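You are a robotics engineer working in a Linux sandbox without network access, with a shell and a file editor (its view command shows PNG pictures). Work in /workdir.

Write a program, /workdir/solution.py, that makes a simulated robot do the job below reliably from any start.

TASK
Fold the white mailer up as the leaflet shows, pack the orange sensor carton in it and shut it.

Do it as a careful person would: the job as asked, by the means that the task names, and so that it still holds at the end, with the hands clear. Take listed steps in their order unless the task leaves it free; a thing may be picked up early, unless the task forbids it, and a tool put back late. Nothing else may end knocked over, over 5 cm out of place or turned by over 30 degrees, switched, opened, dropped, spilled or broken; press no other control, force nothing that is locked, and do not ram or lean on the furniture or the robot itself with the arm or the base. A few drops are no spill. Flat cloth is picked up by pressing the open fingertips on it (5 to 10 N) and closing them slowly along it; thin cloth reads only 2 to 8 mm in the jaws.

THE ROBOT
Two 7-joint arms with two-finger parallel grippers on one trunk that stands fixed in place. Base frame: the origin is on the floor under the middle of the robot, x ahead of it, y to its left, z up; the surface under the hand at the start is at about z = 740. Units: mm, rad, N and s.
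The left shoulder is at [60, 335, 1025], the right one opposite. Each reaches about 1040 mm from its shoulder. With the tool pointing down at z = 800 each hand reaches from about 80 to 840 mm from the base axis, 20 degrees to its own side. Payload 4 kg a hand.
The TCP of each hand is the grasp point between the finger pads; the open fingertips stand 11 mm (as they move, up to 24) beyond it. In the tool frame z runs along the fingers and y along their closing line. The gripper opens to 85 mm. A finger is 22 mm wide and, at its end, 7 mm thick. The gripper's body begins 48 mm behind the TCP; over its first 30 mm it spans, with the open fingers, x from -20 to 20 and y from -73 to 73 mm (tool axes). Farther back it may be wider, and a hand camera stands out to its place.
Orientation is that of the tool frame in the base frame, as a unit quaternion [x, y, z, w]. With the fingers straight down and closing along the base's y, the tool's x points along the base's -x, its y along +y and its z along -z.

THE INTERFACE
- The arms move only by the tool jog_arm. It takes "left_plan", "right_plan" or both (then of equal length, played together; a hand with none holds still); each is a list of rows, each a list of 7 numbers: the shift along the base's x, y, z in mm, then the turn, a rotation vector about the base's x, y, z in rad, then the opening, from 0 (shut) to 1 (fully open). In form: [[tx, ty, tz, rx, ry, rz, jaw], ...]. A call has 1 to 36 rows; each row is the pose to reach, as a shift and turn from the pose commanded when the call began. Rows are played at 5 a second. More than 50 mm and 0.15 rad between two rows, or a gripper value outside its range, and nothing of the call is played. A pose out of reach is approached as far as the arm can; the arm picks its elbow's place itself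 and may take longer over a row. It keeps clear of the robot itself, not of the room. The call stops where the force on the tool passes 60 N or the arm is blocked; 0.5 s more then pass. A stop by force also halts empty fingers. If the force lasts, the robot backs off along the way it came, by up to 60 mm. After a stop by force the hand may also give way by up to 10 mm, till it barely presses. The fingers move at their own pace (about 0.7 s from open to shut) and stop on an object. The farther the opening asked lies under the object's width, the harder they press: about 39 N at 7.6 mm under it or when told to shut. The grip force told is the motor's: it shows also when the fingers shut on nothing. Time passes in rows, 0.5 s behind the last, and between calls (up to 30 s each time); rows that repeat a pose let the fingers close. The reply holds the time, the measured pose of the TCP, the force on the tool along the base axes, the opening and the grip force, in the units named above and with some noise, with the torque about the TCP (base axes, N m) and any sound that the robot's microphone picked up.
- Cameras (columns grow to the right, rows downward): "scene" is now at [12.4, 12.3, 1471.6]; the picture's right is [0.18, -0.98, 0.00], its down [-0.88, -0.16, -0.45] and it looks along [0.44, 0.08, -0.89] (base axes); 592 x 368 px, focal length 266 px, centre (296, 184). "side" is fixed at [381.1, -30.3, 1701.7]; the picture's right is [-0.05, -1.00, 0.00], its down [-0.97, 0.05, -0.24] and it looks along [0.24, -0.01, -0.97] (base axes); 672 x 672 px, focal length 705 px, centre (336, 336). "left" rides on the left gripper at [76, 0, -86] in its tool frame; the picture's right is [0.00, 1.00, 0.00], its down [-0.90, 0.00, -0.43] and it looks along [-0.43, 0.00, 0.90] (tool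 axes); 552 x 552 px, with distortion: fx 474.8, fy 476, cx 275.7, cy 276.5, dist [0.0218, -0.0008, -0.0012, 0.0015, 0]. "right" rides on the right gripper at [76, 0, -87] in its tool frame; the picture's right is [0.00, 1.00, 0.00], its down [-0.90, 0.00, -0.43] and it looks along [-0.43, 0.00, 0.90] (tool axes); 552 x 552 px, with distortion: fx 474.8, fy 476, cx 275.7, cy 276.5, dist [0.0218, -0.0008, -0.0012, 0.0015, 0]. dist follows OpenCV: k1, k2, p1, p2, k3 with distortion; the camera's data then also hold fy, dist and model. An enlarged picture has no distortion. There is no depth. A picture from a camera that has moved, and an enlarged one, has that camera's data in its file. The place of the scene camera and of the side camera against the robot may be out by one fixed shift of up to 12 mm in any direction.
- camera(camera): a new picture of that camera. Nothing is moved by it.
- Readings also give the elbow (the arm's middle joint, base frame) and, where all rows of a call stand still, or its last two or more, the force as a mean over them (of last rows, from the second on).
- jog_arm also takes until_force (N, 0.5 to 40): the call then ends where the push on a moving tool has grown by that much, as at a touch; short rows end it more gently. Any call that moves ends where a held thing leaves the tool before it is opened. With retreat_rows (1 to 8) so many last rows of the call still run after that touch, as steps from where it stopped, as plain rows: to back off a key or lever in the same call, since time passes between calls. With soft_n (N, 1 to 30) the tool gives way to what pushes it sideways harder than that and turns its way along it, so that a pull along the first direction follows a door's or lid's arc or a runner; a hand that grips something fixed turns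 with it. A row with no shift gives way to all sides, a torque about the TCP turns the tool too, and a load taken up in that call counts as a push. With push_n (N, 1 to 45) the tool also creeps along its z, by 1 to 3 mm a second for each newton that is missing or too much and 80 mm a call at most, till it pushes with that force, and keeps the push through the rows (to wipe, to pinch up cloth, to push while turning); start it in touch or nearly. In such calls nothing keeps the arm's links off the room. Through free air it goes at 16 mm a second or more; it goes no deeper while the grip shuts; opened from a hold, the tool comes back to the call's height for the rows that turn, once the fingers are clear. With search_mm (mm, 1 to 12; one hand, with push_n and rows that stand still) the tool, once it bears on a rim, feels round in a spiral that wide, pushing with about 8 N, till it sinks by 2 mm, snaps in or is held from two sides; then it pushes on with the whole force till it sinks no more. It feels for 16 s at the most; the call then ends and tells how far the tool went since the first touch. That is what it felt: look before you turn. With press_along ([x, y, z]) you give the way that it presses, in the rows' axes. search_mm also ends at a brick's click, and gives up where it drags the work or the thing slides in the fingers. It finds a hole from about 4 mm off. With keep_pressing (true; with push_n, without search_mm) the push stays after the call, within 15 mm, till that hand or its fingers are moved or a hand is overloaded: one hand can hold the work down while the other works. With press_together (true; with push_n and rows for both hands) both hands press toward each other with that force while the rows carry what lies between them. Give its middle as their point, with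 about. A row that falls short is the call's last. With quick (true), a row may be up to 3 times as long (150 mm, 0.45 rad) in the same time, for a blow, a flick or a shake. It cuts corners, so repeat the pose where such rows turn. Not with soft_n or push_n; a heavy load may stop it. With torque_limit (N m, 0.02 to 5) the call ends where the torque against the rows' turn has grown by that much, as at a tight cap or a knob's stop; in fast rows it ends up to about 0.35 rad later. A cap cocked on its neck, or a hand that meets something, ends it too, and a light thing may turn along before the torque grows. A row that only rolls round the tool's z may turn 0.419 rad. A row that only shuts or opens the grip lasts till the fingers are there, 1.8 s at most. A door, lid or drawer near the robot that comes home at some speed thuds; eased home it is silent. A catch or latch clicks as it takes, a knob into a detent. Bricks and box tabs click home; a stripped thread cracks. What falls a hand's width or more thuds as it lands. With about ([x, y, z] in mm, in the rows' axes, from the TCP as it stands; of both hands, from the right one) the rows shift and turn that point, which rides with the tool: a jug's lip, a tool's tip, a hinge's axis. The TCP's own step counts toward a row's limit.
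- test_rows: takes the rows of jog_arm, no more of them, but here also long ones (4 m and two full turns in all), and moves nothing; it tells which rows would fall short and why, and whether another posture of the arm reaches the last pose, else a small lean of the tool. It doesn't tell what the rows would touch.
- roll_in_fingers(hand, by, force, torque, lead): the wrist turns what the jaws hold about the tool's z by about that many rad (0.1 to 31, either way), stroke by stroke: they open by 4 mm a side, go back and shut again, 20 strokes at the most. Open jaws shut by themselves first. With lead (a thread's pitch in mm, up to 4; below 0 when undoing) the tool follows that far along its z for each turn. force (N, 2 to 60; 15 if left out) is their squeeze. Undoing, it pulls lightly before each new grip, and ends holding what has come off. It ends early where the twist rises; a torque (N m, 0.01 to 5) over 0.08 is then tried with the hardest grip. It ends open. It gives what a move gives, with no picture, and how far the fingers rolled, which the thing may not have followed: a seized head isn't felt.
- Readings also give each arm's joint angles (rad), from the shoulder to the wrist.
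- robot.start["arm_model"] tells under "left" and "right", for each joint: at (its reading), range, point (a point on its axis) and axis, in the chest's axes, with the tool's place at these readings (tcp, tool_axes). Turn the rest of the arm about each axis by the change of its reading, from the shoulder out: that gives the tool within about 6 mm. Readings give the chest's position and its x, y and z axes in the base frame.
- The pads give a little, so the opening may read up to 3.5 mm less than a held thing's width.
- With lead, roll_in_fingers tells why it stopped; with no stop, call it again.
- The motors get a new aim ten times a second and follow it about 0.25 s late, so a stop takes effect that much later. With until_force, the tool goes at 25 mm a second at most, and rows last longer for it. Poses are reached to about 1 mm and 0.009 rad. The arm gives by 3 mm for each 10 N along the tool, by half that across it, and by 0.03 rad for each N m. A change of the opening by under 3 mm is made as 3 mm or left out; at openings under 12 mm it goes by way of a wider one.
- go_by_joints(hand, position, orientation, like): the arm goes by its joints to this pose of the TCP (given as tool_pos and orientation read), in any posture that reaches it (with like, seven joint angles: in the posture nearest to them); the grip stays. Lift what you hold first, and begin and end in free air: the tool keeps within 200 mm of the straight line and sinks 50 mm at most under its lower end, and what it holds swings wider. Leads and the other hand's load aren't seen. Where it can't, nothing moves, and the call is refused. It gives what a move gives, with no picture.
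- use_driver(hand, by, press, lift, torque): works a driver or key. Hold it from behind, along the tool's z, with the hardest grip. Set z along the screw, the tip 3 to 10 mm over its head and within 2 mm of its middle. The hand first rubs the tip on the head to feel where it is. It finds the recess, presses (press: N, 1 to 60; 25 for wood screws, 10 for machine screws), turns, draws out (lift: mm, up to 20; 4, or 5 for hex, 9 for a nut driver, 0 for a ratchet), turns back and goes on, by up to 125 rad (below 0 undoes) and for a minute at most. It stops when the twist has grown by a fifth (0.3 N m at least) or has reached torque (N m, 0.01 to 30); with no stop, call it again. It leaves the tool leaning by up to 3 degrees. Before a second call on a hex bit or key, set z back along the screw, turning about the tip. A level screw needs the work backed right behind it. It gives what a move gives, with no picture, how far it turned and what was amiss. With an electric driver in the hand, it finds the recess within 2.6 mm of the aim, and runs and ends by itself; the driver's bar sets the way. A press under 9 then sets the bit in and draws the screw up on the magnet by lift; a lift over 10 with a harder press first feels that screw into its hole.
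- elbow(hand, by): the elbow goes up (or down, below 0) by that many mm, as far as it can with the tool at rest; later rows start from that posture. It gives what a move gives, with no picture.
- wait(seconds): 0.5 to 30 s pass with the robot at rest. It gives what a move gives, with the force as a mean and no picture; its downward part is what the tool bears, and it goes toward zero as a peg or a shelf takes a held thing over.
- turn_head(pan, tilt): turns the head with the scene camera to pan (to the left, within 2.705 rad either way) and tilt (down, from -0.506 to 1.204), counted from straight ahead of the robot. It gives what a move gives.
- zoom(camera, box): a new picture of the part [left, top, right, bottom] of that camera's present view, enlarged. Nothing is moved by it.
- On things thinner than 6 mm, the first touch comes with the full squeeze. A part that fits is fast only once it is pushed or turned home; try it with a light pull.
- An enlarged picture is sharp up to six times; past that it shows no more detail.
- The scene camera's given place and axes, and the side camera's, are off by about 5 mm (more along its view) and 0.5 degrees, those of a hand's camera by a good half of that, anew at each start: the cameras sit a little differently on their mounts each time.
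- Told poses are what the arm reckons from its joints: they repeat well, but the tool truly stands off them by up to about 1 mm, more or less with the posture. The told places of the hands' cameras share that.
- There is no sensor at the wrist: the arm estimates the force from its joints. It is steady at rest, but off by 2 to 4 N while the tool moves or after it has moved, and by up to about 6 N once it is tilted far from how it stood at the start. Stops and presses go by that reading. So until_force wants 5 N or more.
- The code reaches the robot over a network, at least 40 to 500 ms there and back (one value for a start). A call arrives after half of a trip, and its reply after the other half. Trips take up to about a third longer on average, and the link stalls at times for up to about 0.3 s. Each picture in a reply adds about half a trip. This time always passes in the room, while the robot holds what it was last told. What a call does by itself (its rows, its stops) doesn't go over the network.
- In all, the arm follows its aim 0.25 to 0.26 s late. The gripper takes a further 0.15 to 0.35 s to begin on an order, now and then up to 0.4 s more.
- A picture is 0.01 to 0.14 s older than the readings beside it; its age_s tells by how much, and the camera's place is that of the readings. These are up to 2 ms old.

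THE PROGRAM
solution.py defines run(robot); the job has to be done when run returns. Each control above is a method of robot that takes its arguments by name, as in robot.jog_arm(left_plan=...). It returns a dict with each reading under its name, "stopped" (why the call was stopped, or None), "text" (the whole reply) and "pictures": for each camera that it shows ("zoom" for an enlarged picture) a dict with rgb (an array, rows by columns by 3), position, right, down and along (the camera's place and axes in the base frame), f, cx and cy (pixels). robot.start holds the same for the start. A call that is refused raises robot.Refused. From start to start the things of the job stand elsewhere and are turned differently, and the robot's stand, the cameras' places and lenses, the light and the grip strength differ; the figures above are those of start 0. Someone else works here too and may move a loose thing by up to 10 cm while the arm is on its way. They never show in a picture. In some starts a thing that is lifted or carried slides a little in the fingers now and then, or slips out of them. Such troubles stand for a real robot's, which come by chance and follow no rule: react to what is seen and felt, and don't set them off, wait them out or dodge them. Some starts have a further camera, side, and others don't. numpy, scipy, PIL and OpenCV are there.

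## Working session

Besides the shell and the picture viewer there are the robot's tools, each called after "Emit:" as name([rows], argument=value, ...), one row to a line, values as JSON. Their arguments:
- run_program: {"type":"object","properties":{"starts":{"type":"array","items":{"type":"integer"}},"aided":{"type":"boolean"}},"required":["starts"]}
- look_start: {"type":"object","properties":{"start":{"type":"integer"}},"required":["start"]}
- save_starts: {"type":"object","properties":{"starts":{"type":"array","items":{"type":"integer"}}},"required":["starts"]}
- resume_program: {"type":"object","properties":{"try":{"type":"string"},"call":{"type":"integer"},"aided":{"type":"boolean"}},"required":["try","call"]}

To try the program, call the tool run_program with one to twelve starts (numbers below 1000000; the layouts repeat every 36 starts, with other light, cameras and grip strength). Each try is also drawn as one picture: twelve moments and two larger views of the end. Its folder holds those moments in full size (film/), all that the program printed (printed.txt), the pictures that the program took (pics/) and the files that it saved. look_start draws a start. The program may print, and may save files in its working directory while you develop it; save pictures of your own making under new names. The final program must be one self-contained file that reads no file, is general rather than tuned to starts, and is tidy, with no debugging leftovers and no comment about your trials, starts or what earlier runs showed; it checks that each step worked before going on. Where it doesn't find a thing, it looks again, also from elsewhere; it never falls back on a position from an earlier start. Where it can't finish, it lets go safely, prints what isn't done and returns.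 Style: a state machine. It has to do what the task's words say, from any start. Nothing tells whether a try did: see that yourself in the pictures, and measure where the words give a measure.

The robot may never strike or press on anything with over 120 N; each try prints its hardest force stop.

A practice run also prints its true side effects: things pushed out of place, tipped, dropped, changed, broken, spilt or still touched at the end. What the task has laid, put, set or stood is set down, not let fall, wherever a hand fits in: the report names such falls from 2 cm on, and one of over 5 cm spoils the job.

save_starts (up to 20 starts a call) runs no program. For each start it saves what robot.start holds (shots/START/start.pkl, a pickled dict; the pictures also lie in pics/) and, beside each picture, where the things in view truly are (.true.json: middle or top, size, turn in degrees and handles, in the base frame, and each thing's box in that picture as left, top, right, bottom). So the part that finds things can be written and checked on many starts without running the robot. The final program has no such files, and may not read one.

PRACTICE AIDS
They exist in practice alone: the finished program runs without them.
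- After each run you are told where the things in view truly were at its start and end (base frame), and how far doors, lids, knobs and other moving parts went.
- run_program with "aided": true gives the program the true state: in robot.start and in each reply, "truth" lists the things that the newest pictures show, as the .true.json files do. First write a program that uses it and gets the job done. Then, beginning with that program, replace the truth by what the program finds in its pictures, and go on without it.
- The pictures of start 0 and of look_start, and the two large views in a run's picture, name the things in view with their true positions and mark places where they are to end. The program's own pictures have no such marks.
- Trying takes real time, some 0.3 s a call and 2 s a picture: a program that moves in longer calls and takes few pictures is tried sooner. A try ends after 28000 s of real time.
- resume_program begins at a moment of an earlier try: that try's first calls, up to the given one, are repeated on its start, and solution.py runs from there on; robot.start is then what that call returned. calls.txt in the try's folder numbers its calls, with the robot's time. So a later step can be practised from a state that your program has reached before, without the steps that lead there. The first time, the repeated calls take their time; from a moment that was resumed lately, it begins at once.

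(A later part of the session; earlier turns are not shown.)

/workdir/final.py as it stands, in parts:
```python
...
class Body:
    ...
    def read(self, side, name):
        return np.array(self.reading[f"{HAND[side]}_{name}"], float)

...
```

```bash
cd /workdir; cat > lg.sh <<'E'
#!/bin/bash
# lg.sh run 'STATE' nth : the log of that state without unchanged angles
python3 - "$@" <<'P'
import sys,re,glob
f=glob.glob(f'/workdir/runs/{sys.argv[1]}*/log.txt')[0]; L=open(f).read().split('\n'); n=int(sys.argv[3]) if len(sys.argv)>3 else 1
idx=[i for i,l in enumerate(L) if l.startswith('==') and l.split(' ',3)[3].startswith(sys.argv[2])]; i=idx[n-1]; last={}
for l in L[i:]:
    if l.startswith('RESUME') or l.startswith('  carton'): continue
    if '@' in l and l.startswith('  '):
        a,b=l.split('@',1); b,_,c=b.partition(' ['); toks=b.split(); cur=dict(t.split('=') for t in toks if '=' in t); cur['@']=toks[0]; cur['t']=[t for t in toks if re.fullmatch(r't\d+',t)][-1:] and toks[-1]
        ch=[f'{k}={cur.get(k,0)}' for k in dict.fromkeys([*cur,*last]) if cur.get(k,0)!=last.get(k,0)]; last=cur
        l=re.sub(r'\[ +','[',re.sub(r' +',' ',a))+' '.join(ch)+(' ['+c[:90] if c else '')
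        l=re.sub(r' m(0\.[2-9]|[1-9]\.)\d+/J\d','',l)
    print(l[:190])
    if l.startswith('->'): break
P
E
chmod +x lg.sh; ./lg.sh 051_start0 LOCK_SIDE 1; ./lg.sh 051_start14 "LOCK_SIDE 1" 1
```

```text
== 228 495 LOCK_SIDE 1
 229 501 L(0 2 0|29.9) R(-1 1 0|29.9) l[-55 -52 110] fr=85 ba=87 li=8 tu=-3 Lfe=93 Lbe=91 Lo=48 Li=25 Rfe=90 Rbe=90 Ro=48 Ri=25 @=433,-39,-91.0 t=t0
 231 505 L(-0 1 4|2.9) R(-1 0 0|29.9) l[-56 -51 32] fr=90 ba=86 @=433,-38,-91.0
 232 506 L(-3 5 24|2.9) R(-2 0 0|29.9) l[-56 -51 32] fr=91
 234 511 L(-2 4 22|2.9) R(-1 -0 1|0.0) r[185 -10 129] fr=90
 235 512 L(-3 4 23|2.9) R(-0 -5 3|0.0) r[90 -10 69] Rfe=92 Rbe=93 Ro=91 Rr=13 Ri=50
 236 514 L(-2 5 24|2.9) R(-2 -3 6|0.0) r[86 -10 65] Rr=22 Ri=64
 237 514 L(-2 4 23|2.9) R(-2 -5 10|0.0) r[82 -10 62] Rfe=93 Rr=52 Ri=42
 238 516 L(-2 4 20|2.9) R(-2 -6 12|0.0) r[80 -10 58] Rfe=94 Rbe=94 Rr=87 Ri=28 @=434,-38,-91.0
 239 517 L(-2 5 24|2.9) R(-4 -7 21|0.0) r[79 -10 57] Rfe=98 Rbe=97 Rr=94 Ri=27
 240 523 L(-0 5 21|2.9) R(-3 -6 20|0.0) Rfe=99 Rr=95 Ri=26
 241 527 L(-1 5 23|2.9) R(-1 2 -0|0.0) r[170 -10 130] Ro=52 Rr=55
 242 532 L(-1 5 23|2.9) R(-0 0 1|43.5) r[193 -11 128] Rfe=90 @=434,-39,-91.0
 243 536 L(-1 4 22|2.9) R(-0 1 1|43.5) r[207 -12 125] 
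 244 537 L(-0 4 22|2.9) R(-0 0 1|43.5) r[207 -13 60] 
 245 543 L(0 4 2|2.9) R(-4 -3 8|44.1) r[78 -11 56] Rbe=92 Ro=71 Rr=82 Ri=30 @=435,-38,-91.0 ['stopped in row 26 (right hand): the force on the tool passed its limit at 62 N (the readi
SETBACK stopped in row 26 (right hand): the force on the tool passed its limit at 62 N (the readings are from after the stop)
== 245 543 WITHDRAW
 246 545 L(-0 1 2|2.9) R(-1 1 0|43.5) r[75 -11 141] Rr=55 Ri=27 @=435,-39,-91.0
 247 548 L(-1 2 2|28.1) R(-1 1 0|43.5) l[-72 -50 116] fr=86
 248 553 L(0 2 -0|30.7) R(1 2 2|30.4) l[-407 -23 263] r[337 -7 265] Rbe=90 Ro=52
 249 555 L(1 2 0|30.7) R(-0 1 0|30.4) l[-437 -21 276] r[361 -6 277] 
== 249 555 INSPECT
->  LOCK_SIDE 1 @435,-39,-91.0 fr=86 ba=86 li=8 tu=-3 Lfe=93 Lbe=91 Lo=48 Li=25 Rfe=90 Rbe=90 Ro=52 Rr=55 Ri=27 
== 257 594 LOCK_SIDE 1
 258 600 L(0 1 1|29.9) R(1 1 -0|29.9) l[-55 -51 110] fr=85 ba=86 li=8 tu=-4 Lfe=92 Lbe=90 Lo=48 Li=26 Rfe=90 Rbe=94 Ro=48 Ri=25 @=437,-22,-90.0 t=t0
 260 604 L(0 2 0|2.9) R(1 1 -0|29.9) l[-55 -51 32] fr=90
 261 605 L(-3 5 23|3.1) R(1 1 -0|29.9) l[-55 -51 32] 
 263 609 L(-2 4 23|2.9) R(1 2 0|0.0) r[185 -10 130] @=438,-22,-90.0
 264 612 L(-2 5 23|2.9) R(1 -5 6|0.0) r[91 -10 68] Rfe=99 Rbe=97 Ro=91 Rr=15 Ri=50
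 265 613 L(-2 4 22|2.9) R(-0 -2 7|0.0) r[86 -9 65] Rr=25 Ri=61
 266 614 L(-1 4 21|2.9) R(-1 -4 10|0.0) r[82 -9 62] Rr=55 Ri=39
 267 615 L(-2 4 22|2.9) R(-2 -6 14|0.0) r[80 -9 58] Rfe=100 Rr=88 Ri=27
 268 616 L(-1 5 21|2.9) R(-3 -8 22|0.0) r[80 -9 58] Rfe=102 Rbe=98 Rr=93 Ri=25
 269 623 L(-1 5 21|2.9) R(-1 -7 22|0.0) Rbe=97 Rr=94
 270 627 L(-1 5 21|2.9) R(1 1 3|0.0) r[169 -10 129] Ro=52 Rr=55
 271 632 L(-1 4 20|2.9) R(-1 -1 0|43.9) r[193 -11 128] Rfe=91 @=439,-22,-90.0
 272 636 L(-1 4 21|2.9) R(0 1 2|43.9) r[208 -12 125] @=439,-23,-90.0
 273 638 L(-1 4 22|2.9) R(-0 1 1|43.9) r[207 -12 60] 
 274 644 L(-2 6 22|2.9) R(1 -17 10|52.0) r[86 -10 30] Rfe=95 Rbe=94 Ro=91 Rr=97 Ri=59 @=440,-19,-90.0
 275 646 L(-2 7 22|3.1) R(0 -20 14|52.5) r[86 -9 28] Ri=61
 276 647 L(-2 7 22|3.1) R(2 -12 12|52.5) r[86 -9 28] 
 277 648 L(-2 7 22|3.1) R(3 -6 9|52.0) r[86 -9 28] Ri=62
 278 649 L(-2 6 21|2.9) R(2 -4 6|51.2) r[86 -9 28] Rr=91 Ri=69
 279 651 L(-2 6 22|2.9) R(3 -2 6|45.2) r[90 -10 29] Rfe=92 Rbe=92 Ro=90 Rr=72 Ri=99 @=440,-20,-90.0
 280 652 L(-2 6 22|2.9) R(2 1 10|43.9) r[90 -11 29] Rr=70 Ri=104
 281 654 L(-2 6 22|2.9) R(0 -2 15|47.3) r[90 -10 21] Rfe=93
 282 655 L(-2 6 21|2.9) R(2 -0 -1|31.2) r[84 -12 71] fr=91 Rfe=90 Rbe=89 Rr=79 Ri=100 @=440,-19,-90.0 t=t1 ['stopped in row 6 (right hand): the held thing left the tool; the commanded pose i
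 283 657 L(-2 5 22|2.9) R(2 2 -1|30.4) r[85 -12 90] @=440,-20,-90.0
 284 661 L(-2 4 22|2.9) R(1 1 1|0.0) r[81 -10 94] m0.17/J7 Rr=80 Ri=99
 285 662 L(-2 4 21|2.9) R(2 2 3|0.0) r[83 -11 64] 
 286 664 L(-2 4 22|2.9) R(1 -1 20|0.0) r[81 -9 57] fr=90 Rbe=90 Rr=93 Ri=86 t=t0 ['heard: click']
 287 665 L(-1 4 20|2.9) R(0 2 1|0.0) r[82 -10 110] m0.14/J7 Rfe=89
== 287 665 WITHDRAW
 288 667 L(-2 4 21|2.9) R(0 1 1|0.0) r[82 -26 195] m0.06/J7 ba=88 @=440,-21,-90.0
 289 669 L(0 0 -1|28.1) R(0 1 1|0.0) l[-74 -52 107] ba=89 @=439,-21,-90.0
 290 675 L(0 0 -1|30.7) R(2 1 1|29.9) l[-282 -30 209] r[261 -21 245] Rbe=89
 291 679 L(0 1 0|30.7) R(-1 1 2|29.9) l[-421 -17 276] r[378 -17 277] 
== 291 679 INSPECT
->  LOCK_SIDE 1 @439,-21,-90.0 fr=90 ba=89 li=8 tu=-4 Lfe=92 Lbe=90 Lo=48 Li=26 Rfe=89 Rbe=89 Ro=90 Rr=93 Ri=86 
```

```bash
cd /workdir; ./lg.sh 051_start33 "LOCK_SIDE 1" 1 | sed -n 5,26p; ./lg.sh 051_start33 "LOCK_SIDE -1" 1 | sed -n 5,27p;  ./lg.sh 051_start33 "LOCK_SIDE -1" 2 | sed -n 5,27p; grep -A22 swept runs/047_start0/printed.txt | cut -c1-150 | head -24
```

```text
 250 565 L(-3 2 21|3.2) R(1 -0 -2|0.0) r[185 -10 129] 
 251 567 L(-3 2 22|3.2) R(0 -6 3|0.0) r[91 -10 68] Rfe=96 Rbe=94 Ro=91 Rr=15 Ri=46 @=432,-17,-90.0
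 252 568 L(-3 3 22|3.2) R(-1 -4 3|0.0) r[86 -9 65] Rfe=97 Rbe=95 Rr=25 Ri=55
 253 569 L(-3 3 21|3.2) R(1 -4 8|0.0) r[82 -9 62] Rr=51 Ri=40
 254 570 L(-3 3 22|3.2) R(-1 -4 11|0.0) r[80 -9 58] Rfe=98 Rr=87 Ri=26
 255 571 L(-3 3 21|2.9) R(-3 -6 20|0.0) r[79 -9 57] Rfe=103 Rbe=98 Rr=93 Ri=24
 256 577 L(-2 3 21|3.2) R(-3 -6 20|0.0) 
 257 581 L(-2 3 22|2.9) R(0 0 0|0.0) r[170 -9 130] Ro=52 Rr=54
 258 586 L(-2 2 21|2.9) R(-1 1 -1|43.9) r[193 -12 128] Rfe=90
 259 590 L(-1 1 21|2.9) R(-1 0 -1|43.9) r[207 -12 125] 
 260 591 L(-1 1 20|2.9) R(-0 -0 1|43.9) r[207 -13 60] 
 261 597 L(-1 1 21|2.9) R(1 2 0|44.3) r[78 -13 26] ba=86 Rfe=89 Rbe=89 Ro=87 Rr=87 Ri=53 @=432,-18,-90.0
 262 598 L(-1 1 20|2.9) R(-0 2 0|31.0) r[77 -12 22] Ro=88 Rr=88 Ri=61
 263 600 L(-1 1 21|2.9) R(-0 2 -0|20.9) r[81 -12 21] Ro=89 Rr=92 Ri=71
 264 601 L(-2 1 21|2.9) R(1 4 -3|18.7) r[82 -13 21] Rr=86 Ri=79
 265 603 L(-2 1 21|2.9) R(-0 -2 -2|9.4) r[86 -13 23] Rfe=90 Rbe=90 Ro=90 Rr=71 Ri=109 @=433,-18,-90.0 t=t1
 266 604 L(-2 0 23|2.9) R(-1 6 -4|9.4) r[87 -13 23] @=433,-19,-90.0
 267 605 L(-1 0 22|3.2) R(-0 3 -1|14.4) r[90 -12 23] Rr=72 Ri=108
 268 606 L(-1 0 22|3.2) R(-0 4 1|14.4) r[90 -11 14] ba=88 Rbe=89 Rr=82 Ri=99 t=t0 ['heard: click']
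 269 609 L(-2 -1 22|3.2) R(-0 2 -1|30.2) r[85 -12 89] Rfe=89 Rr=81 Ri=98
 270 615 L(-1 -1 22|3.2) R(1 -0 -0|0.0) r[84 -11 145] ba=89
 271 619 L(-1 -1 22|3.2) R(-2 1 -1|0.0) r[82 -10 95] 
 284 644 L(-1 0 1|0.0) R(-1 -4 21|2.9) l[-185 -10 130] @=433,-17,-90.0
 285 645 L(-0 4 5|0.0) R(-2 -5 21|2.9) l[-90 -10 68] Lbe=91 Lo=90 Lr=14 Li=51
 286 646 L(0 3 7|0.0) R(-1 -5 21|2.9) l[-86 -10 65] Lr=20 Li=63
 287 647 L(-1 3 11|0.0) R(-1 -5 21|2.9) l[-81 -10 62] Lr=47 Li=46
 288 648 L(-1 4 12|0.0) R(-1 -5 21|2.9) l[-79 -9 58] Lr=86 Li=29
 289 649 L(-3 6 21|0.0) R(-1 -5 21|2.9) l[-79 -9 57] Lfe=91 Lr=93 Li=27
 290 656 L(-2 5 20|0.0) R(-1 -5 21|2.9) Lbe=92 Lr=95
 291 660 L(-0 -1 1|0.0) R(-2 -3 21|3.2) l[-169 -10 130] Lo=52 Lr=55
 292 665 L(-1 1 1|43.6) R(-0 -3 20|2.9) l[-192 -11 127] Lfe=90 @=434,-17,-90.0
 293 669 L(-0 -1 -0|43.6) R(-0 -3 21|2.9) l[-207 -12 124] 
 294 670 L(0 0 1|43.6) R(-0 -3 22|2.9) l[-207 -12 60] 
 295 676 L(-2 9 9|58.3) R(0 -3 21|2.9) l[-84 -12 33] Lfe=97 Lbe=96 Lo=91 Lr=94 Li=47
 296 678 L(-2 9 8|63.4) R(0 -4 22|3.2) l[-81 -11 30] Lfe=99 Lbe=98 Lr=91 Li=48
 297 678 L(0 2 5|61.9) R(0 -4 22|3.2) l[-82 -11 29] Lfe=98 Li=50
 298 680 L(1 -1 4|61.2) R(0 -3 22|2.9) l[-83 -11 30] Lfe=90 Lbe=90 Lo=90 Lr=90 Li=52
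 299 682 L(1 -4 2|16.6) R(1 -2 21|2.9) l[-83 -12 28] Lfe=89 Lbe=89 Lo=89 Lr=83 Li=83 ['stopped in row 2 (left hand): the held thing left the tool; the commanded pose is now the
 300 682 L(0 -3 3|15.1) R(1 -2 21|2.9) l[-83 -12 28] Lr=80 Li=89
 301 683 L(-0 -10 2|14.0) R(1 -1 22|2.9) l[-85 -12 28] Lr=76 Li=94 @=434,-15,-90.0
 302 685 L(0 -10 3|16.9) R(1 -1 21|2.9) l[-87 -12 27] Lr=75 Li=96
 303 686 L(-0 -10 10|17.3) R(1 -0 21|2.9) l[-86 -11 20] 
 304 688 L(0 -1 -0|29.9) R(1 -1 21|2.9) l[-86 -12 93] Lo=86 Lr=66 Li=75
 305 692 L(-1 0 0|0.0) R(2 0 21|2.9) l[-82 -10 95] Lo=52 Lr=55 Li=54
 306 693 L(-1 -0 1|0.0) R(2 0 21|2.9) l[-82 -11 64] Lo=51 Lr=59 Li=58
 319 721 L(-1 0 2|0.0) R(-3 -3 20|2.9) l[-185 -10 130] 
 320 723 L(0 0 0|0.0) R(-2 -2 20|2.9) l[-88 -10 67] Lo=53 Lr=55
 321 724 L(-1 0 0|0.0) R(-2 -3 20|2.9) l[-85 -11 63] Lr=59 Li=56
 322 725 L(-0 2 2|0.0) R(-2 -3 20|2.9) l[-81 -10 59] Lbe=91 Lo=55 Lr=60 Li=59 @=436,-16,-90.0
 323 726 L(-2 3 10|0.0) R(-2 -2 23|2.9) l[-79 -10 57] Lfe=101 Lbe=103 Lo=58 Lr=52 Li=68
 324 726 L(-4 4 19|0.0) R(-2 -2 22|2.9) l[-78 -10 57] Lfe=107 Lbe=109 Lo=59 Lr=49 Li=72
 325 733 L(-3 2 18|0.0) R(-2 -2 22|3.2) Lfe=113 Lbe=115 Lo=60 Lr=48 Li=71
 326 736 L(-1 -1 1|0.0) R(-2 -2 22|2.9) l[-171 -10 131] Lo=52 Lr=54 Li=54 Ri=88
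 327 742 L(0 0 0|43.9) R(-1 -2 21|2.9) l[-192 -11 127] Lfe=90
 328 746 L(0 -0 -0|43.9) R(-1 -2 20|2.9) l[-207 -12 124] 
 329 747 L(-0 -0 1|43.9) R(-1 -2 21|2.9) l[-207 -12 60] 
 330 753 L(0 1 8|56.5) R(-2 -3 22|2.9) l[-77 -10 32] Lfe=122 Lbe=120 Lo=60 Lr=80 Li=35
 331 754 L(0 2 7|54.4) R(-1 -3 22|2.9) l[-76 -11 28] Lfe=118 Lbe=117 Lr=76 Li=40
 332 755 L(1 -2 7|54.0) R(-1 -3 21|2.9) l[-78 -11 28] Lfe=95 Lbe=96 Lo=58 Lr=74 Li=42
 333 756 L(0 -3 6|53.6) R(-1 -3 21|2.9) l[-81 -11 29] ba=90 Lfe=90 Lbe=86 Lo=54 Lr=75 Li=43 @=437,-16,-90.0
 334 757 L(1 -1 5|52.9) R(-1 -3 22|2.9) l[-83 -11 29] Lo=52 Lr=76
 335 758 L(1 0 4|49.7) R(-1 -3 21|2.9) l[-91 -11 30] Lbe=85 Lo=42 Lr=79 Li=42 ['stopped in row 2 (left hand): the held thing left the tool; the commanded pose is now the
 336 759 L(1 0 4|49.7) R(-1 -3 21|2.9) l[-91 -11 30] 
 337 760 L(1 -1 7|49.7) R(-1 -3 21|2.9) l[-91 -11 30] 
 338 762 L(0 -0 5|53.3) R(-1 -3 21|2.9) l[-93 -11 20]  ['stopped in row 3 (left hand): the held thing left the tool; the commanded pose is now the
 339 763 L(-0 -0 5|53.3) R(-1 -3 21|2.9) l[-93 -11 20] 
 340 765 L(-0 -0 1|29.9) R(-1 -3 23|2.9) l[-85 -11 93] Lbe=90 Lo=44 Lr=45 Li=20
 341 769 L(-0 -1 0|0.0) R(-1 -3 22|2.9) l[-82 -10 94] m0.18/J7 Lr=46 @=437,-15,-90.0
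690 swept L(0 1 20|3.2) R(0 -7 4|0.0) fw=90 liw=88 low=90 lwt=91 lid=6 rbe=92 rfe=92 riw=44 row=91 rwt=18 @451,-81,742 -92 t0
691 (85, 63) L(-0 2 20|3.2) R(0 -4 6|0.0) fw=90 liw=88 low=90 lwt=91 lid=6 rbe=93 rfe=92 riw=50 row=91 rwt=32 @451,-81,741 -92 t0
691 (81, 58) L(-1 2 21|3.2) R(0 -5 9|0.0) fw=90 liw=88 low=90 lwt=91 lid=6 rbe=93 rfe=92 riw=34 row=91 rwt=58 @451,-81,741 -92 t0
692 (78, 53) L(-1 2 21|3.2) R(-1 -7 14|0.0) fw=90 liw=88 low=90 lwt=91 lid=6 rbe=93 rfe=92 riw=23 row=91 rwt=89 @451,-81,741 -92 t0
693 (78, 48) L(-1 4 21|3.2) R(-4 -8 26|0.0) fw=90 liw=88 low=90 lwt=91 lid=6 rbe=95 rfe=94 riw=22 row=91 rwt=94 @451,-81,741 -92 t0
703 free L(-1 5 23|3.2) R(0 0 -1|0.0) bw=89 fw=90 liw=88 low=90 lwt=91 lid=6 riw=21 row=52 rwt=55 @451,-81,742 -92 t0
714 L(0 4 22|2.9) R(0 2 3|44.1) bw=89 fw=90 liw=88 low=90 lwt=91 riw=53 row=87 rwt=87 @451,-81,742 -92 t0
716 (61, 22, 30) L(0 4 23|2.9) R(1 0 1|30.4) bw=89 fw=90 liw=88 low=90 lwt=91 riw=56 row=89 rwt=93 @451,-82,742 -92 t0
717 (71, 21, 20) L(1 3 21|2.9) R(-0 3 0|21.2) bw=89 fw=90 liw=88 low=90 lwt=91 riw=68 row=89 rwt=94 @451,-82,741 -92 t0
719 (77, 22, 14) L(-1 3 20|2.9) R(0 1 0|15.1) bw=89 fw=90 liw=88 low=90 lwt=91 riw=95 row=89 rwt=76 @451,-82,741 -92 t0
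720 (80, 24, 10, 0) L(-1 2 20|2.9) R(1 -2 -2|9.3) bw=89 fw=90 liw=88 low=90 lwt=91 riw=110 row=90 rwt=70 @452,-82,742 -92 t1
722 (86, 24, 10, 0) L(-2 1 22|2.9) R(1 7 -3|9.3) bw=89 fw=90 liw=88 low=90 lwt=91 riw=110 row=90 rwt=70 @451,-83,742 -92 t1
723 (86, 22, 14) L(-1 0 22|2.9) R(-1 5 2|14.8) bw=89 fw=90 liw=88 low=90 lwt=91 riw=106 row=90 rwt=74 @451,-83,742 -93 t0
  NOTE ['heard: click']
724 (86, 12, 14) L(-2 1 21|2.9) R(1 4 3|14.8) bw=89 fw=90 liw=88 low=90 lwt=91 riw=97 row=90 rwt=84 @451,-83,742 -93 t0
726 free L(-2 3 25|3.2) R(1 -0 0|29.6) fw=90 liw=88 low=90 lwt=91 lid=6 riw=96 row=90 rwt=83 @452,-83,742 -92 t0
733 seat L(1 0 19|3.2) R(-4 -1 24|0.0) fw=90 liw=88 low=90 lwt=91 lid=6 riw=86 row=90 rwt=94 @453,-83,741 -92 t0
734 free L(0 2 22|2.9) R(1 0 -1|0.0) bw=89 fw=90 liw=88 low=90 lwt=91 lid=6 riw=86 rwt=94 tf=-14 @453,-83,742 -92 t0
747 sides L(0 3 1|29.9) R(0 1 1|29.9) low=90 lwt=91 lid=6 riw=86 row=90 rwt=94 tf=-14 @452,-81,741 -92 t0
755 bear L(1 3 -0|29.9) R(-1 -3 23|2.9) bw=89 fw=90 liw=88 low=90 lwt=91 lid=7 riw=85 row=90 rwt=94 @452,-84,742 -92 t0
769 grip L(1 2 2|42.0) R(-2 -1 21|3.2) bw=90 fw=90 liw=88 low=90 lwt=91 lid=7 riw=85 row=90 rwt=94 @453,-83,742 -92 t0
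776 above L(18 11 27|46.1) R(-17 -11 24|8.1) bw=91 fw=90 liw=86 llw=-6 lwt=93 lid=61 riw=84 rlw=-57 row=90 rwt=96 tf=-14 @433,-75,746 -79 t5
  STOP stopped in row 10 (left hand): the force on the tool passed its limit at 68 N (the reading
```

```bash
cd /workdir; ./lg.sh 051_start25 "STEER" 1 | head -14; ./lg.sh 051_start25 "STEER" 2 | head -11; ./lg.sh 051_start14 "STEER" 1 | head -11;  ./lg.sh 051_start0 "STEER" 1 | head -11; ./lg.sh 051_start33 "STEER" 1 | head -11
```

```text
== 53 109 STEER 0
 54 116 L(1 2 -1|29.9) R(-0 0 0|72.7) r[28 -74 85] fr=39 @=637,-158,-60.0 t=t0
 56 119 L(0 2 -0|29.9) R(-0 -0 0|72.7) r[28 -75 13] 
 57 120 L(0 2 -0|29.9) R(1 0 1|29.9) r[28 -81 13] fr=38 @=636,-158,-60.0
 58 122 L(0 2 -0|29.9) R(0 -1 -1|20.2) r[28 -76 22] fr=40 @=644,-154,-60.0
 59 124 L(0 2 -0|29.9) R(0 -0 -0|12.2) r[28 -69 29] @=654,-149,-60.0
 60 125 L(0 1 -0|29.9) R(-3 -2 7|7.9) r[28 -52 38] fr=55 @=662,-144,-60.0
SETBACK the fingers don't have the flap
== 60 125 WITHDRAW
 61 128 L(0 1 -0|29.9) R(-0 -0 0|32.8) r[28 -52 122] fr=39 @=664,-142,-60.0
 62 133 L(-0 1 0|29.9) R(1 -2 -0|29.5) l[-592 91 276] r[101 -309 276] 
== 62 133 INSPECT
->  STEER 0 @664,-142,-60.0 fr=39 
== 64 133 STEER 0
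 65 140 L(-1 1 1|29.9) R(-1 -0 -2|73.1) r[28 -75 86] fr=39 @=664,-142,-60.0 t=t0
 67 143 L(-1 1 1|29.9) R(-0 -0 -0|73.1) r[27 -76 14] 
 68 145 L(-1 1 1|29.9) R(1 -0 -0|29.5) r[28 -81 13] fr=37
 69 147 L(-1 1 1|29.9) R(-0 -1 1|18.7) r[27 -77 23] fr=51 @=665,-142,-60.0
 70 149 L(-1 1 1|29.9) R(-0 -2 1|13.3) r[27 -69 29] fr=61 @=667,-140,-60.0
 71 150 L(-1 1 1|29.9) R(1 -1 2|4.0) r[28 -52 33] fr=86 @=667,-141,-60.0
 72 156 L(-1 0 0|29.9) R(-1 -3 1|4.3) r[-249 -205 33] @=417,-2,-91.0
 73 158 L(-1 -0 0|29.9) R(0 -1 -0|72.4) r[28 -75 85] fr=48 @=413,-1,-90.0
== 73 158 WITHDRAW
 74 163 L(-1 1 1|29.9) R(0 -1 -1|29.9) l[-401 5 277] r[399 5 275] 
== 52 100 STEER 0
 53 106 L(1 1 -1|29.9) R(1 -1 1|66.0) r[1 226 86] tu=42 @=672,-78,141.0 t=t0
 55 108 L(1 1 -0|29.9) R(2 0 2|66.0) r[-1 226 11] 
 56 109 L(1 0 -1|29.9) R(-0 0 2|27.6) r[-1 230 11] tu=41 @=672,-79,141.0
 57 111 L(1 1 -0|29.9) R(3 -0 3|18.5) r[0 226 19] tu=48 @=676,-75,141.0
 58 113 L(0 1 -1|29.9) R(-2 -0 6|13.3) r[0 219 24] tu=59 @=677,-73,141.0
 59 114 L(0 1 -1|29.9) R(3 0 7|6.8) r[0 202 29] tu=76 @=681,-68,141.0
SETBACK the fingers don't have the flap
== 59 114 WITHDRAW
 60 117 L(0 1 -1|29.9) R(-0 -0 0|32.0) r[0 207 114] tu=43 @=686,-62,141.0
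 61 120 L(0 0 0|29.9) R(0 1 1|28.9) l[497 -213 276] r[-8 408 276] 
== 51 87 STEER 0
 52 95 L(1 1 1|69.9) R(0 -0 1|29.9) l[28 -74 86] fr=44 @=540,-116,-163.0 t=t0
 54 97 L(1 1 1|69.9) R(0 -0 1|29.9) l[29 -73 16] 
 55 98 L(0 0 2|26.1) R(0 -0 1|29.9) l[28 -80 16] 
 56 99 L(1 1 -0|17.1) R(0 -0 1|29.9) l[28 -73 25] @=543,-125,-163.0
 57 100 L(1 4 4|10.7) R(0 -0 1|29.9) l[28 -65 33] fr=59 @=544,-126,-163.0
 58 102 L(0 -0 6|6.4) R(0 -0 1|29.9) l[28 -49 38] fr=75 @=545,-130,-163.0
 59 106 L(2 2 11|3.5) R(0 -0 1|29.9) l[140 -91 39] fr=87 @=434,-43,-91.0
 60 108 L(-1 2 1|70.5) R(-0 -0 1|29.9) l[28 -74 85] fr=46 @=433,-43,-90.0
== 60 108 WITHDRAW
 61 113 L(0 2 0|30.4) R(-1 -0 1|29.9) l[-439 -10 275] r[360 -10 277] 
== 53 118 STEER 0
 54 125 L(-1 -0 1|71.3) R(1 -1 0|29.9) l[28 -74 85] fr=42 @=359,-182,-129.0 t=t0
 56 127 L(-1 0 1|71.3) R(1 -1 0|29.9) l[28 -74 15] 
 57 129 L(-0 -0 0|26.6) R(1 -0 0|29.9) l[29 -80 15] 
 58 130 L(-0 -0 1|18.7) R(1 -1 0|29.9) l[28 -75 24] fr=49 @=362,-184,-129.0 t=t1
 59 131 L(-0 0 0|13.3) R(1 -1 0|29.9) l[28 -66 30] fr=60 @=364,-186,-129.0
 60 132 L(1 -0 2|4.3) R(1 -0 0|29.9) l[28 -51 35] fr=84 @=363,-185,-129.0 t=t0
 61 137 L(-2 -1 4|2.9) R(1 -0 0|29.9) l[-74 -86 34] fr=89 @=370,-20,-60.0
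 62 139 L(0 0 -0|70.9) R(1 1 -0|29.9) l[28 -74 85] fr=49 @=368,-20,-60.0
== 62 139 WITHDRAW
 63 143 L(-0 -0 0|30.2) R(0 -1 -0|29.9) l[-339 253 277] r[354 -147 276] 
```

```bash
cd /workdir; ./lg.sh 051_start25 "LIFT front" 1 | head -16; ./lg.sh 051_start25 "LIFT tuck" 1 | head -16; ./lg.sh 051_start0 "LIFT tuck" 1 | head -16; ./lg.sh 051_start25 "FOLD_EARS 1" 1 | head -20; ./lg.sh 051_start14 "FOLD_EARS 1" 1 | head -12; ./lg.sh 051_start33 "SWING" 1 | head -16
```

```text
== 33 62 LIFT front
 34 71 L(1 1 1|0.0) R(2 -1 -0|30.2) l[-77 39 108] @=635,-168,-59.0 t=t0
 35 73 L(1 2 -0|0.0) R(2 -0 -0|30.2) l[27 24 76] 
 37 75 L(-2 2 3|0.0) R(2 -1 -0|30.2) l[28 23 6] 
 38 77 L(-6 6 19|0.0) R(2 -1 -0|30.2) l[29 24 4] @=636,-168,-60.0
 40 83 L(-9 8 30|0.0) R(1 -0 -1|0.0) r[43 -164 115] @=636,-169,-60.0
 41 86 L(-9 8 30|0.0) R(1 -1 1|0.0) r[27 -123 70] @=637,-169,-60.0
 42 87 L(-9 8 30|0.0) R(0 -1 -0|0.0) r[28 -123 8] 
 43 89 L(-8 7 30|0.0) R(-1 -1 2|0.0) r[28 -121 0] 
 44 90 L(-6 6 30|0.0) R(-9 -6 5|0.0) r[29 -116 0] @=638,-169,-60.0
 45 91 L(-3 5 29|0.0) R(-9 -8 5|0.0) r[30 -113 0] @=641,-168,-60.0
 46 92 L(-3 8 32|0.0) R(-13 -10 5|0.0) r[30 -111 0] @=643,-168,-59.0
 47 97 L(-0 6 30|0.0) R(-4 -5 10|0.0) r[30 -63 55] fr=81 @=645,-167,-59.0
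 48 98 L(-0 6 31|0.0) R(0 -1 -0|0.0) r[29 -62 70] fr=39
== 48 98 WITHDRAW
 49 100 L(-0 2 1|0.0) R(0 -1 0|0.0) l[-19 48 42] @=637,-158,-60.0
== 76 163 LIFT tuck
 77 172 L(0 1 1|29.9) R(-2 -1 -1|0.0) r[0 140 75] fr=48 @=413,-1,-90.0 t=t0
 79 174 L(0 0 1|29.9) R(-1 -3 -2|0.0) r[0 140 6] 
 80 176 L(0 0 1|29.9) R(-9 -9 24|0.0) r[-1 142 5] @=414,0,-90.0
 82 181 L(-0 0 0|0.0) R(-12 -10 31|0.0) l[-1 271 71] 
 83 183 L(-1 1 1|0.0) R(-12 -10 31|0.0) l[0 272 8] 
 84 184 L(-2 1 1|0.0) R(-11 -10 30|0.0) l[1 270 -1] 
 85 185 L(7 0 0|0.0) R(-11 -10 30|0.0) l[1 266 2] tu=3
 86 186 L(14 -1 -1|0.0) R(-11 -10 30|0.0) l[0 265 5] tu=6
 87 191 L(-1 1 0|0.0) R(-12 -11 32|0.0) l[1 218 44] tu=20
 88 193 L(-2 1 -0|0.0) R(-12 -11 32|0.0) l[1 217 64] 
== 88 193 WITHDRAW
 89 194 L(-1 1 1|0.0) R(-1 -2 -1|0.0) r[44 109 51] @=411,-3,-90.0
 90 200 L(1 1 1|29.9) R(1 -2 0|29.9) l[-400 6 277] r[400 7 277] 
== 90 200 INSPECT
->  LIFT tuck @411,-3,-90.0 fr=48 tu=20 
== 63 113 LIFT tuck
 64 120 L(-0 2 1|0.0) R(-0 1 1|29.9) l[-2 141 75] fr=46 @=433,-43,-90.0 t=t0
 66 122 L(-0 1 1|0.0) R(-1 1 0|29.9) l[0 139 6] 
 67 123 L(-6 8 25|0.0) R(-1 1 0|29.9) l[1 141 5] @=434,-44,-90.0
 69 128 L(-7 8 30|0.0) R(-1 -0 1|0.0) r[0 271 69] 
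 70 129 L(-8 9 31|0.0) R(0 0 1|0.0) r[1 271 9] 
 71 130 L(-8 9 31|0.0) R(0 -0 2|0.0) r[1 270 0] 
 72 131 L(-8 8 31|0.0) R(11 3 -0|0.0) r[0 266 4] tu=4
 73 132 L(-8 8 31|0.0) R(14 3 -1|0.0) r[1 266 4] @=434,-44,-91.0
 74 133 L(-9 8 31|0.0) R(17 3 -0|0.0) r[2 265 5] @=433,-44,-91.0
 75 137 L(-8 7 30|0.0) R(0 0 1|0.0) r[1 218 45] tu=35
 76 139 L(-8 7 31|0.0) R(-1 -0 -0|0.0) r[0 218 63] 
== 76 139 WITHDRAW
 77 142 L(-2 3 1|0.0) R(-1 0 0|0.0) l[-44 108 52] tu=34 @=430,-40,-90.0
 78 147 L(1 1 1|29.9) R(0 0 1|29.9) l[-444 -14 277] r[356 -14 277] 
== 78 147 INSPECT
== 163 392 FOLD_EARS 1
 164 400 L(-0 0 1|74.2) R(0 -2 0|29.9) l[-171 0 74] fr=91 ba=92 li=9 tu=-2 Lfe=-24 Lbe=-23 Rfe=-24 Rbe=-23 @=410,-4,-90.0 t=t0
 166 402 L(-3 -0 8|74.9) R(0 -2 0|29.9) l[-169 -1 8] 
 167 404 L(-3 -1 23|76.7) R(0 -2 0|29.9) l[-169 0 8] 
 169 410 L(-3 -0 26|77.0) R(0 -2 0|11.9) r[232 -73 133] 
 170 413 L(-3 -0 26|76.7) R(-1 -3 -2|11.9) r[150 -102 55] 
 171 416 L(-3 -1 26|76.7) R(-1 -1 0|32.0) r[115 -95 25] Rfe=-18
 172 419 L(-3 -0 26|77.0) R(-3 -4 -1|32.0) r[86 -41 25] fr=93 Rfe=99 Ro=-2 @=412,-4,-89.0 t=t1
 173 421 L(-3 -0 26|76.7) R(0 -2 -1|20.9) r[63 -43 25] fr=85 Rfe=144 t=t0 Ro=0
 174 423 L(-3 -0 26|76.7) R(0 -4 0|6.8) r[58 -49 25] fr=88 Rfe=172 @=411,-4,-89.0
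 175 428 L(-3 -0 26|77.0) R(-1 -2 -1|32.4) r[150 -42 25] fr=86 Rfe=94
 176 434 L(-3 -0 26|77.0) R(-2 -2 -1|12.2) r[149 24 106] 
 177 439 L(-3 -0 25|77.0) R(-0 -2 1|12.2) r[151 91 105] 
 178 441 L(-3 0 26|77.0) R(-0 -2 -1|12.2) r[150 102 55] 
 179 444 L(-3 -0 26|77.0) R(0 -1 -2|32.4) r[115 96 25] m0.19/J7 Rbe=-14
 180 447 L(-3 0 25|77.0) R(-0 -4 -2|32.4) r[87 41 25] m0.01/J7 ba=93 Rbe=96 Ro=-2 @=409,-4,-90.0 t=t1
 181 449 L(-5 12 24|77.8) R(2 -24 3|22.0) r[76 49 24] m0.02/J7 @=417,5,-88.0
 182 451 L(-5 12 22|78.5) R(3 -24 3|3.6) r[71 56 24] m0.02/J7 @=421,9,-86.0
 183 455 L(-6 10 25|78.8) R(-0 -2 -2|31.7) r[150 41 25] m0.06/J7 ba=92 Rbe=54 @=422,10,-86.0 t=t0 Ro=0
== 183 455 WITHDRAW
== 146 329 FOLD_EARS 1
 147 335 L(0 1 0|74.4) R(1 1 2|29.9) l[-170 0 73] fr=91 ba=94 li=10 tu=-3 Lfe=-23 Lbe=-27 Rfe=-23 Rbe=-27 @=432,-42,-91.0 t=t0
 149 337 L(2 1 8|74.9) R(1 2 1|29.9) l[-170 1 8] 
 150 338 L(-0 1 24|77.5) R(1 1 1|29.9) l[-170 1 8] 
 152 343 L(-0 1 25|77.5) R(2 -1 0|12.0) r[149 -102 55] 
 153 345 L(-0 1 25|77.5) R(1 -0 1|32.0) r[114 -95 26] Rfe=-18
 154 348 L(0 1 24|77.5) R(1 -1 0|31.7) r[86 -42 25] fr=93 Rfe=100 Ro=-2 @=434,-42,-91.0 t=t1
 155 350 L(0 1 24|77.5) R(2 0 1|20.8) r[62 -43 25] fr=85 Rfe=145 t=t0 Ro=0
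 156 352 L(0 1 24|77.5) R(6 2 4|7.3) r[57 -49 26] fr=88 Rfe=172 @=433,-42,-91.0
 157 356 L(0 1 24|77.5) R(2 1 -0|32.5) r[150 -41 25] fr=84 Rfe=91
 158 358 L(0 1 24|77.5) R(2 1 1|12.5) r[150 102 55] 
 159 360 L(0 1 24|77.5) R(1 1 -0|32.5) r[114 96 25] Rbe=-15
== 81 176 SWING
 82 181 L(-0 -0 1|29.9) R(1 -2 0|74.5) r[170 1 74] fr=49 tu=41 @=367,-21,-61.0 t=t0
 84 183 L(-1 -0 1|29.9) R(0 -1 7|75.2) r[170 0 8] 
 85 184 L(-1 -0 1|29.9) R(-2 -0 27|79.9) r[170 0 7] 
 87 188 L(0 1 0|69.8) R(-3 1 29|80.6) l[0 224 86] 
 88 192 L(0 -1 3|3.2) R(-3 -0 29|80.6) l[1 205 21] tu=89 @=366,-22,-60.0
 89 199 L(0 -4 4|3.2) R(-3 -0 29|81.4) l[3 -72 124] m-0.01/J7 ba=134 li=7 tu=-30 Ro=-3 Ri=2 t=t1 ["left hand out of reach, approached as far as the arm can: row 32 (row 32: the arm would m
SETBACK a pose was out of reach
== 89 199 WITHDRAW
 90 200 L(-1 1 3|3.2) R(3 -1 0|74.5) r[193 0 40] li=6 @=365,-18,-61.0 t=t0 Ro=0 Ri=0 ['stopped in row 3 (right hand): the held thing left the tool; the commanded pose is now th
 91 201 L(-0 0 3|2.9) R(2 -0 1|74.5) r[216 0 78] 
 92 205 L(-0 -0 -0|29.9) R(1 2 0|29.5) l[-343 251 276] r[357 -138 276] tu=2 @=289,62,-67.0 li=0
== 92 205 INSPECT
->  SWING @289,62,-67.0 fr=49 ba=134 tu=2 
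```

```bash
cd /workdir; ls; ls src dev data; wc -l src/*.py; cat dev/build.sh; cat lg.sh
```

```text
__pycache__
data
dev
dry.py
final.py
geo.py
lay.py
lay2.py
lg.sh
mont.py
o1.txt
o2.txt
pics
rect.py
runs
shots
solution.py
src
start0
summ.py
t1.py
t2.py
t3.py
t4.py
t5.py
v1.py
v2.py
data:
log_051_0.txt
log_051_14.txt
log_051_25.txt
log_051_33.txt
looks_051_0.pkl
looks_051_14.pkl
looks_051_25.pkl
looks_051_33.pkl
maps.pkl
survey_14.pkl
survey_20.pkl
survey_24.pkl
survey_25.pkl
survey_33.pkl
survey_4.pkl

dev:
build.sh
coll.py
dry2.py
e1.py
e2.py
e3.py
e4.py
e5.py
fake.py
kin.py
lib.py
mk.sh
model.py
off.py
ops.py
ops_049.py
tail.py

src:
a_base.py
b_model.py
c_arm.py
e_vision.py
e_watch.py
f_stance.py
g_plan.py
h_job.py
  112 src/a_base.py
  130 src/b_model.py
  238 src/c_arm.py
  308 src/e_vision.py
   64 src/e_watch.py
  191 src/f_stance.py
  220 src/g_plan.py
  481 src/h_job.py
 1744 total
#!/bin/bash
# usage: build.sh [extra python lines appended after the tail]
cd /workdir; for f in src/[a-h]_*.py; do cat $f; echo; echo; done | python3 -c "
import sys,re; print(re.sub(r'\n{4,}','\n\n\n',sys.stdin.read()).rstrip())" > final.py
cat final.py dev/tail.py > solution.py; for l in "$@"; do echo "$l" >> solution.py; done; python3 -m py_compile solution.py && wc -l final.py
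#!/bin/bash
# lg.sh run 'STATE' nth : the log of that state without unchanged angles
python3 - "$@" <<'P'
import sys,re,glob
f=glob.glob(f'/workdir/runs/{sys.argv[1]}*/log.txt')[0]; L=open(f).read().split('\n'); n=int(sys.argv[3]) if len(sys.argv)>3 else 1
idx=[i for i,l in enumerate(L) if l.startswith('==') and l.split(' ',3)[3].startswith(sys.argv[2])]; i=idx[n-1]; last={}
for l in L[i:]:
    if l.startswith('RESUME') or l.startswith('  carton'): continue
    if '@' in l and l.startswith('  '):
        a,b=l.split('@',1); b,_,c=b.partition(' ['); toks=b.split(); cur=dict(t.split('=') for t in toks if '=' in t); cur['@']=toks[0]; cur['t']=[t for t in toks if re.fullmatch(r't\d+',t)][-1:] and toks[-1]
        ch=[f'{k}={cur.get(k,0)}' for k in dict.fromkeys([*cur,*last]) if cur.get(k,0)!=last.get(k,0)]; last=cur
        l=re.sub(r'\[ +','[',re.sub(r' +',' ',a))+' '.join(ch)+(' ['+c[:90] if c else '')
        l=re.sub(r' m(0\.[2-9]|[1-9]\.)\d+/J\d','',l)
    print(l[:190])
    if l.startswith('->'): break
P
```

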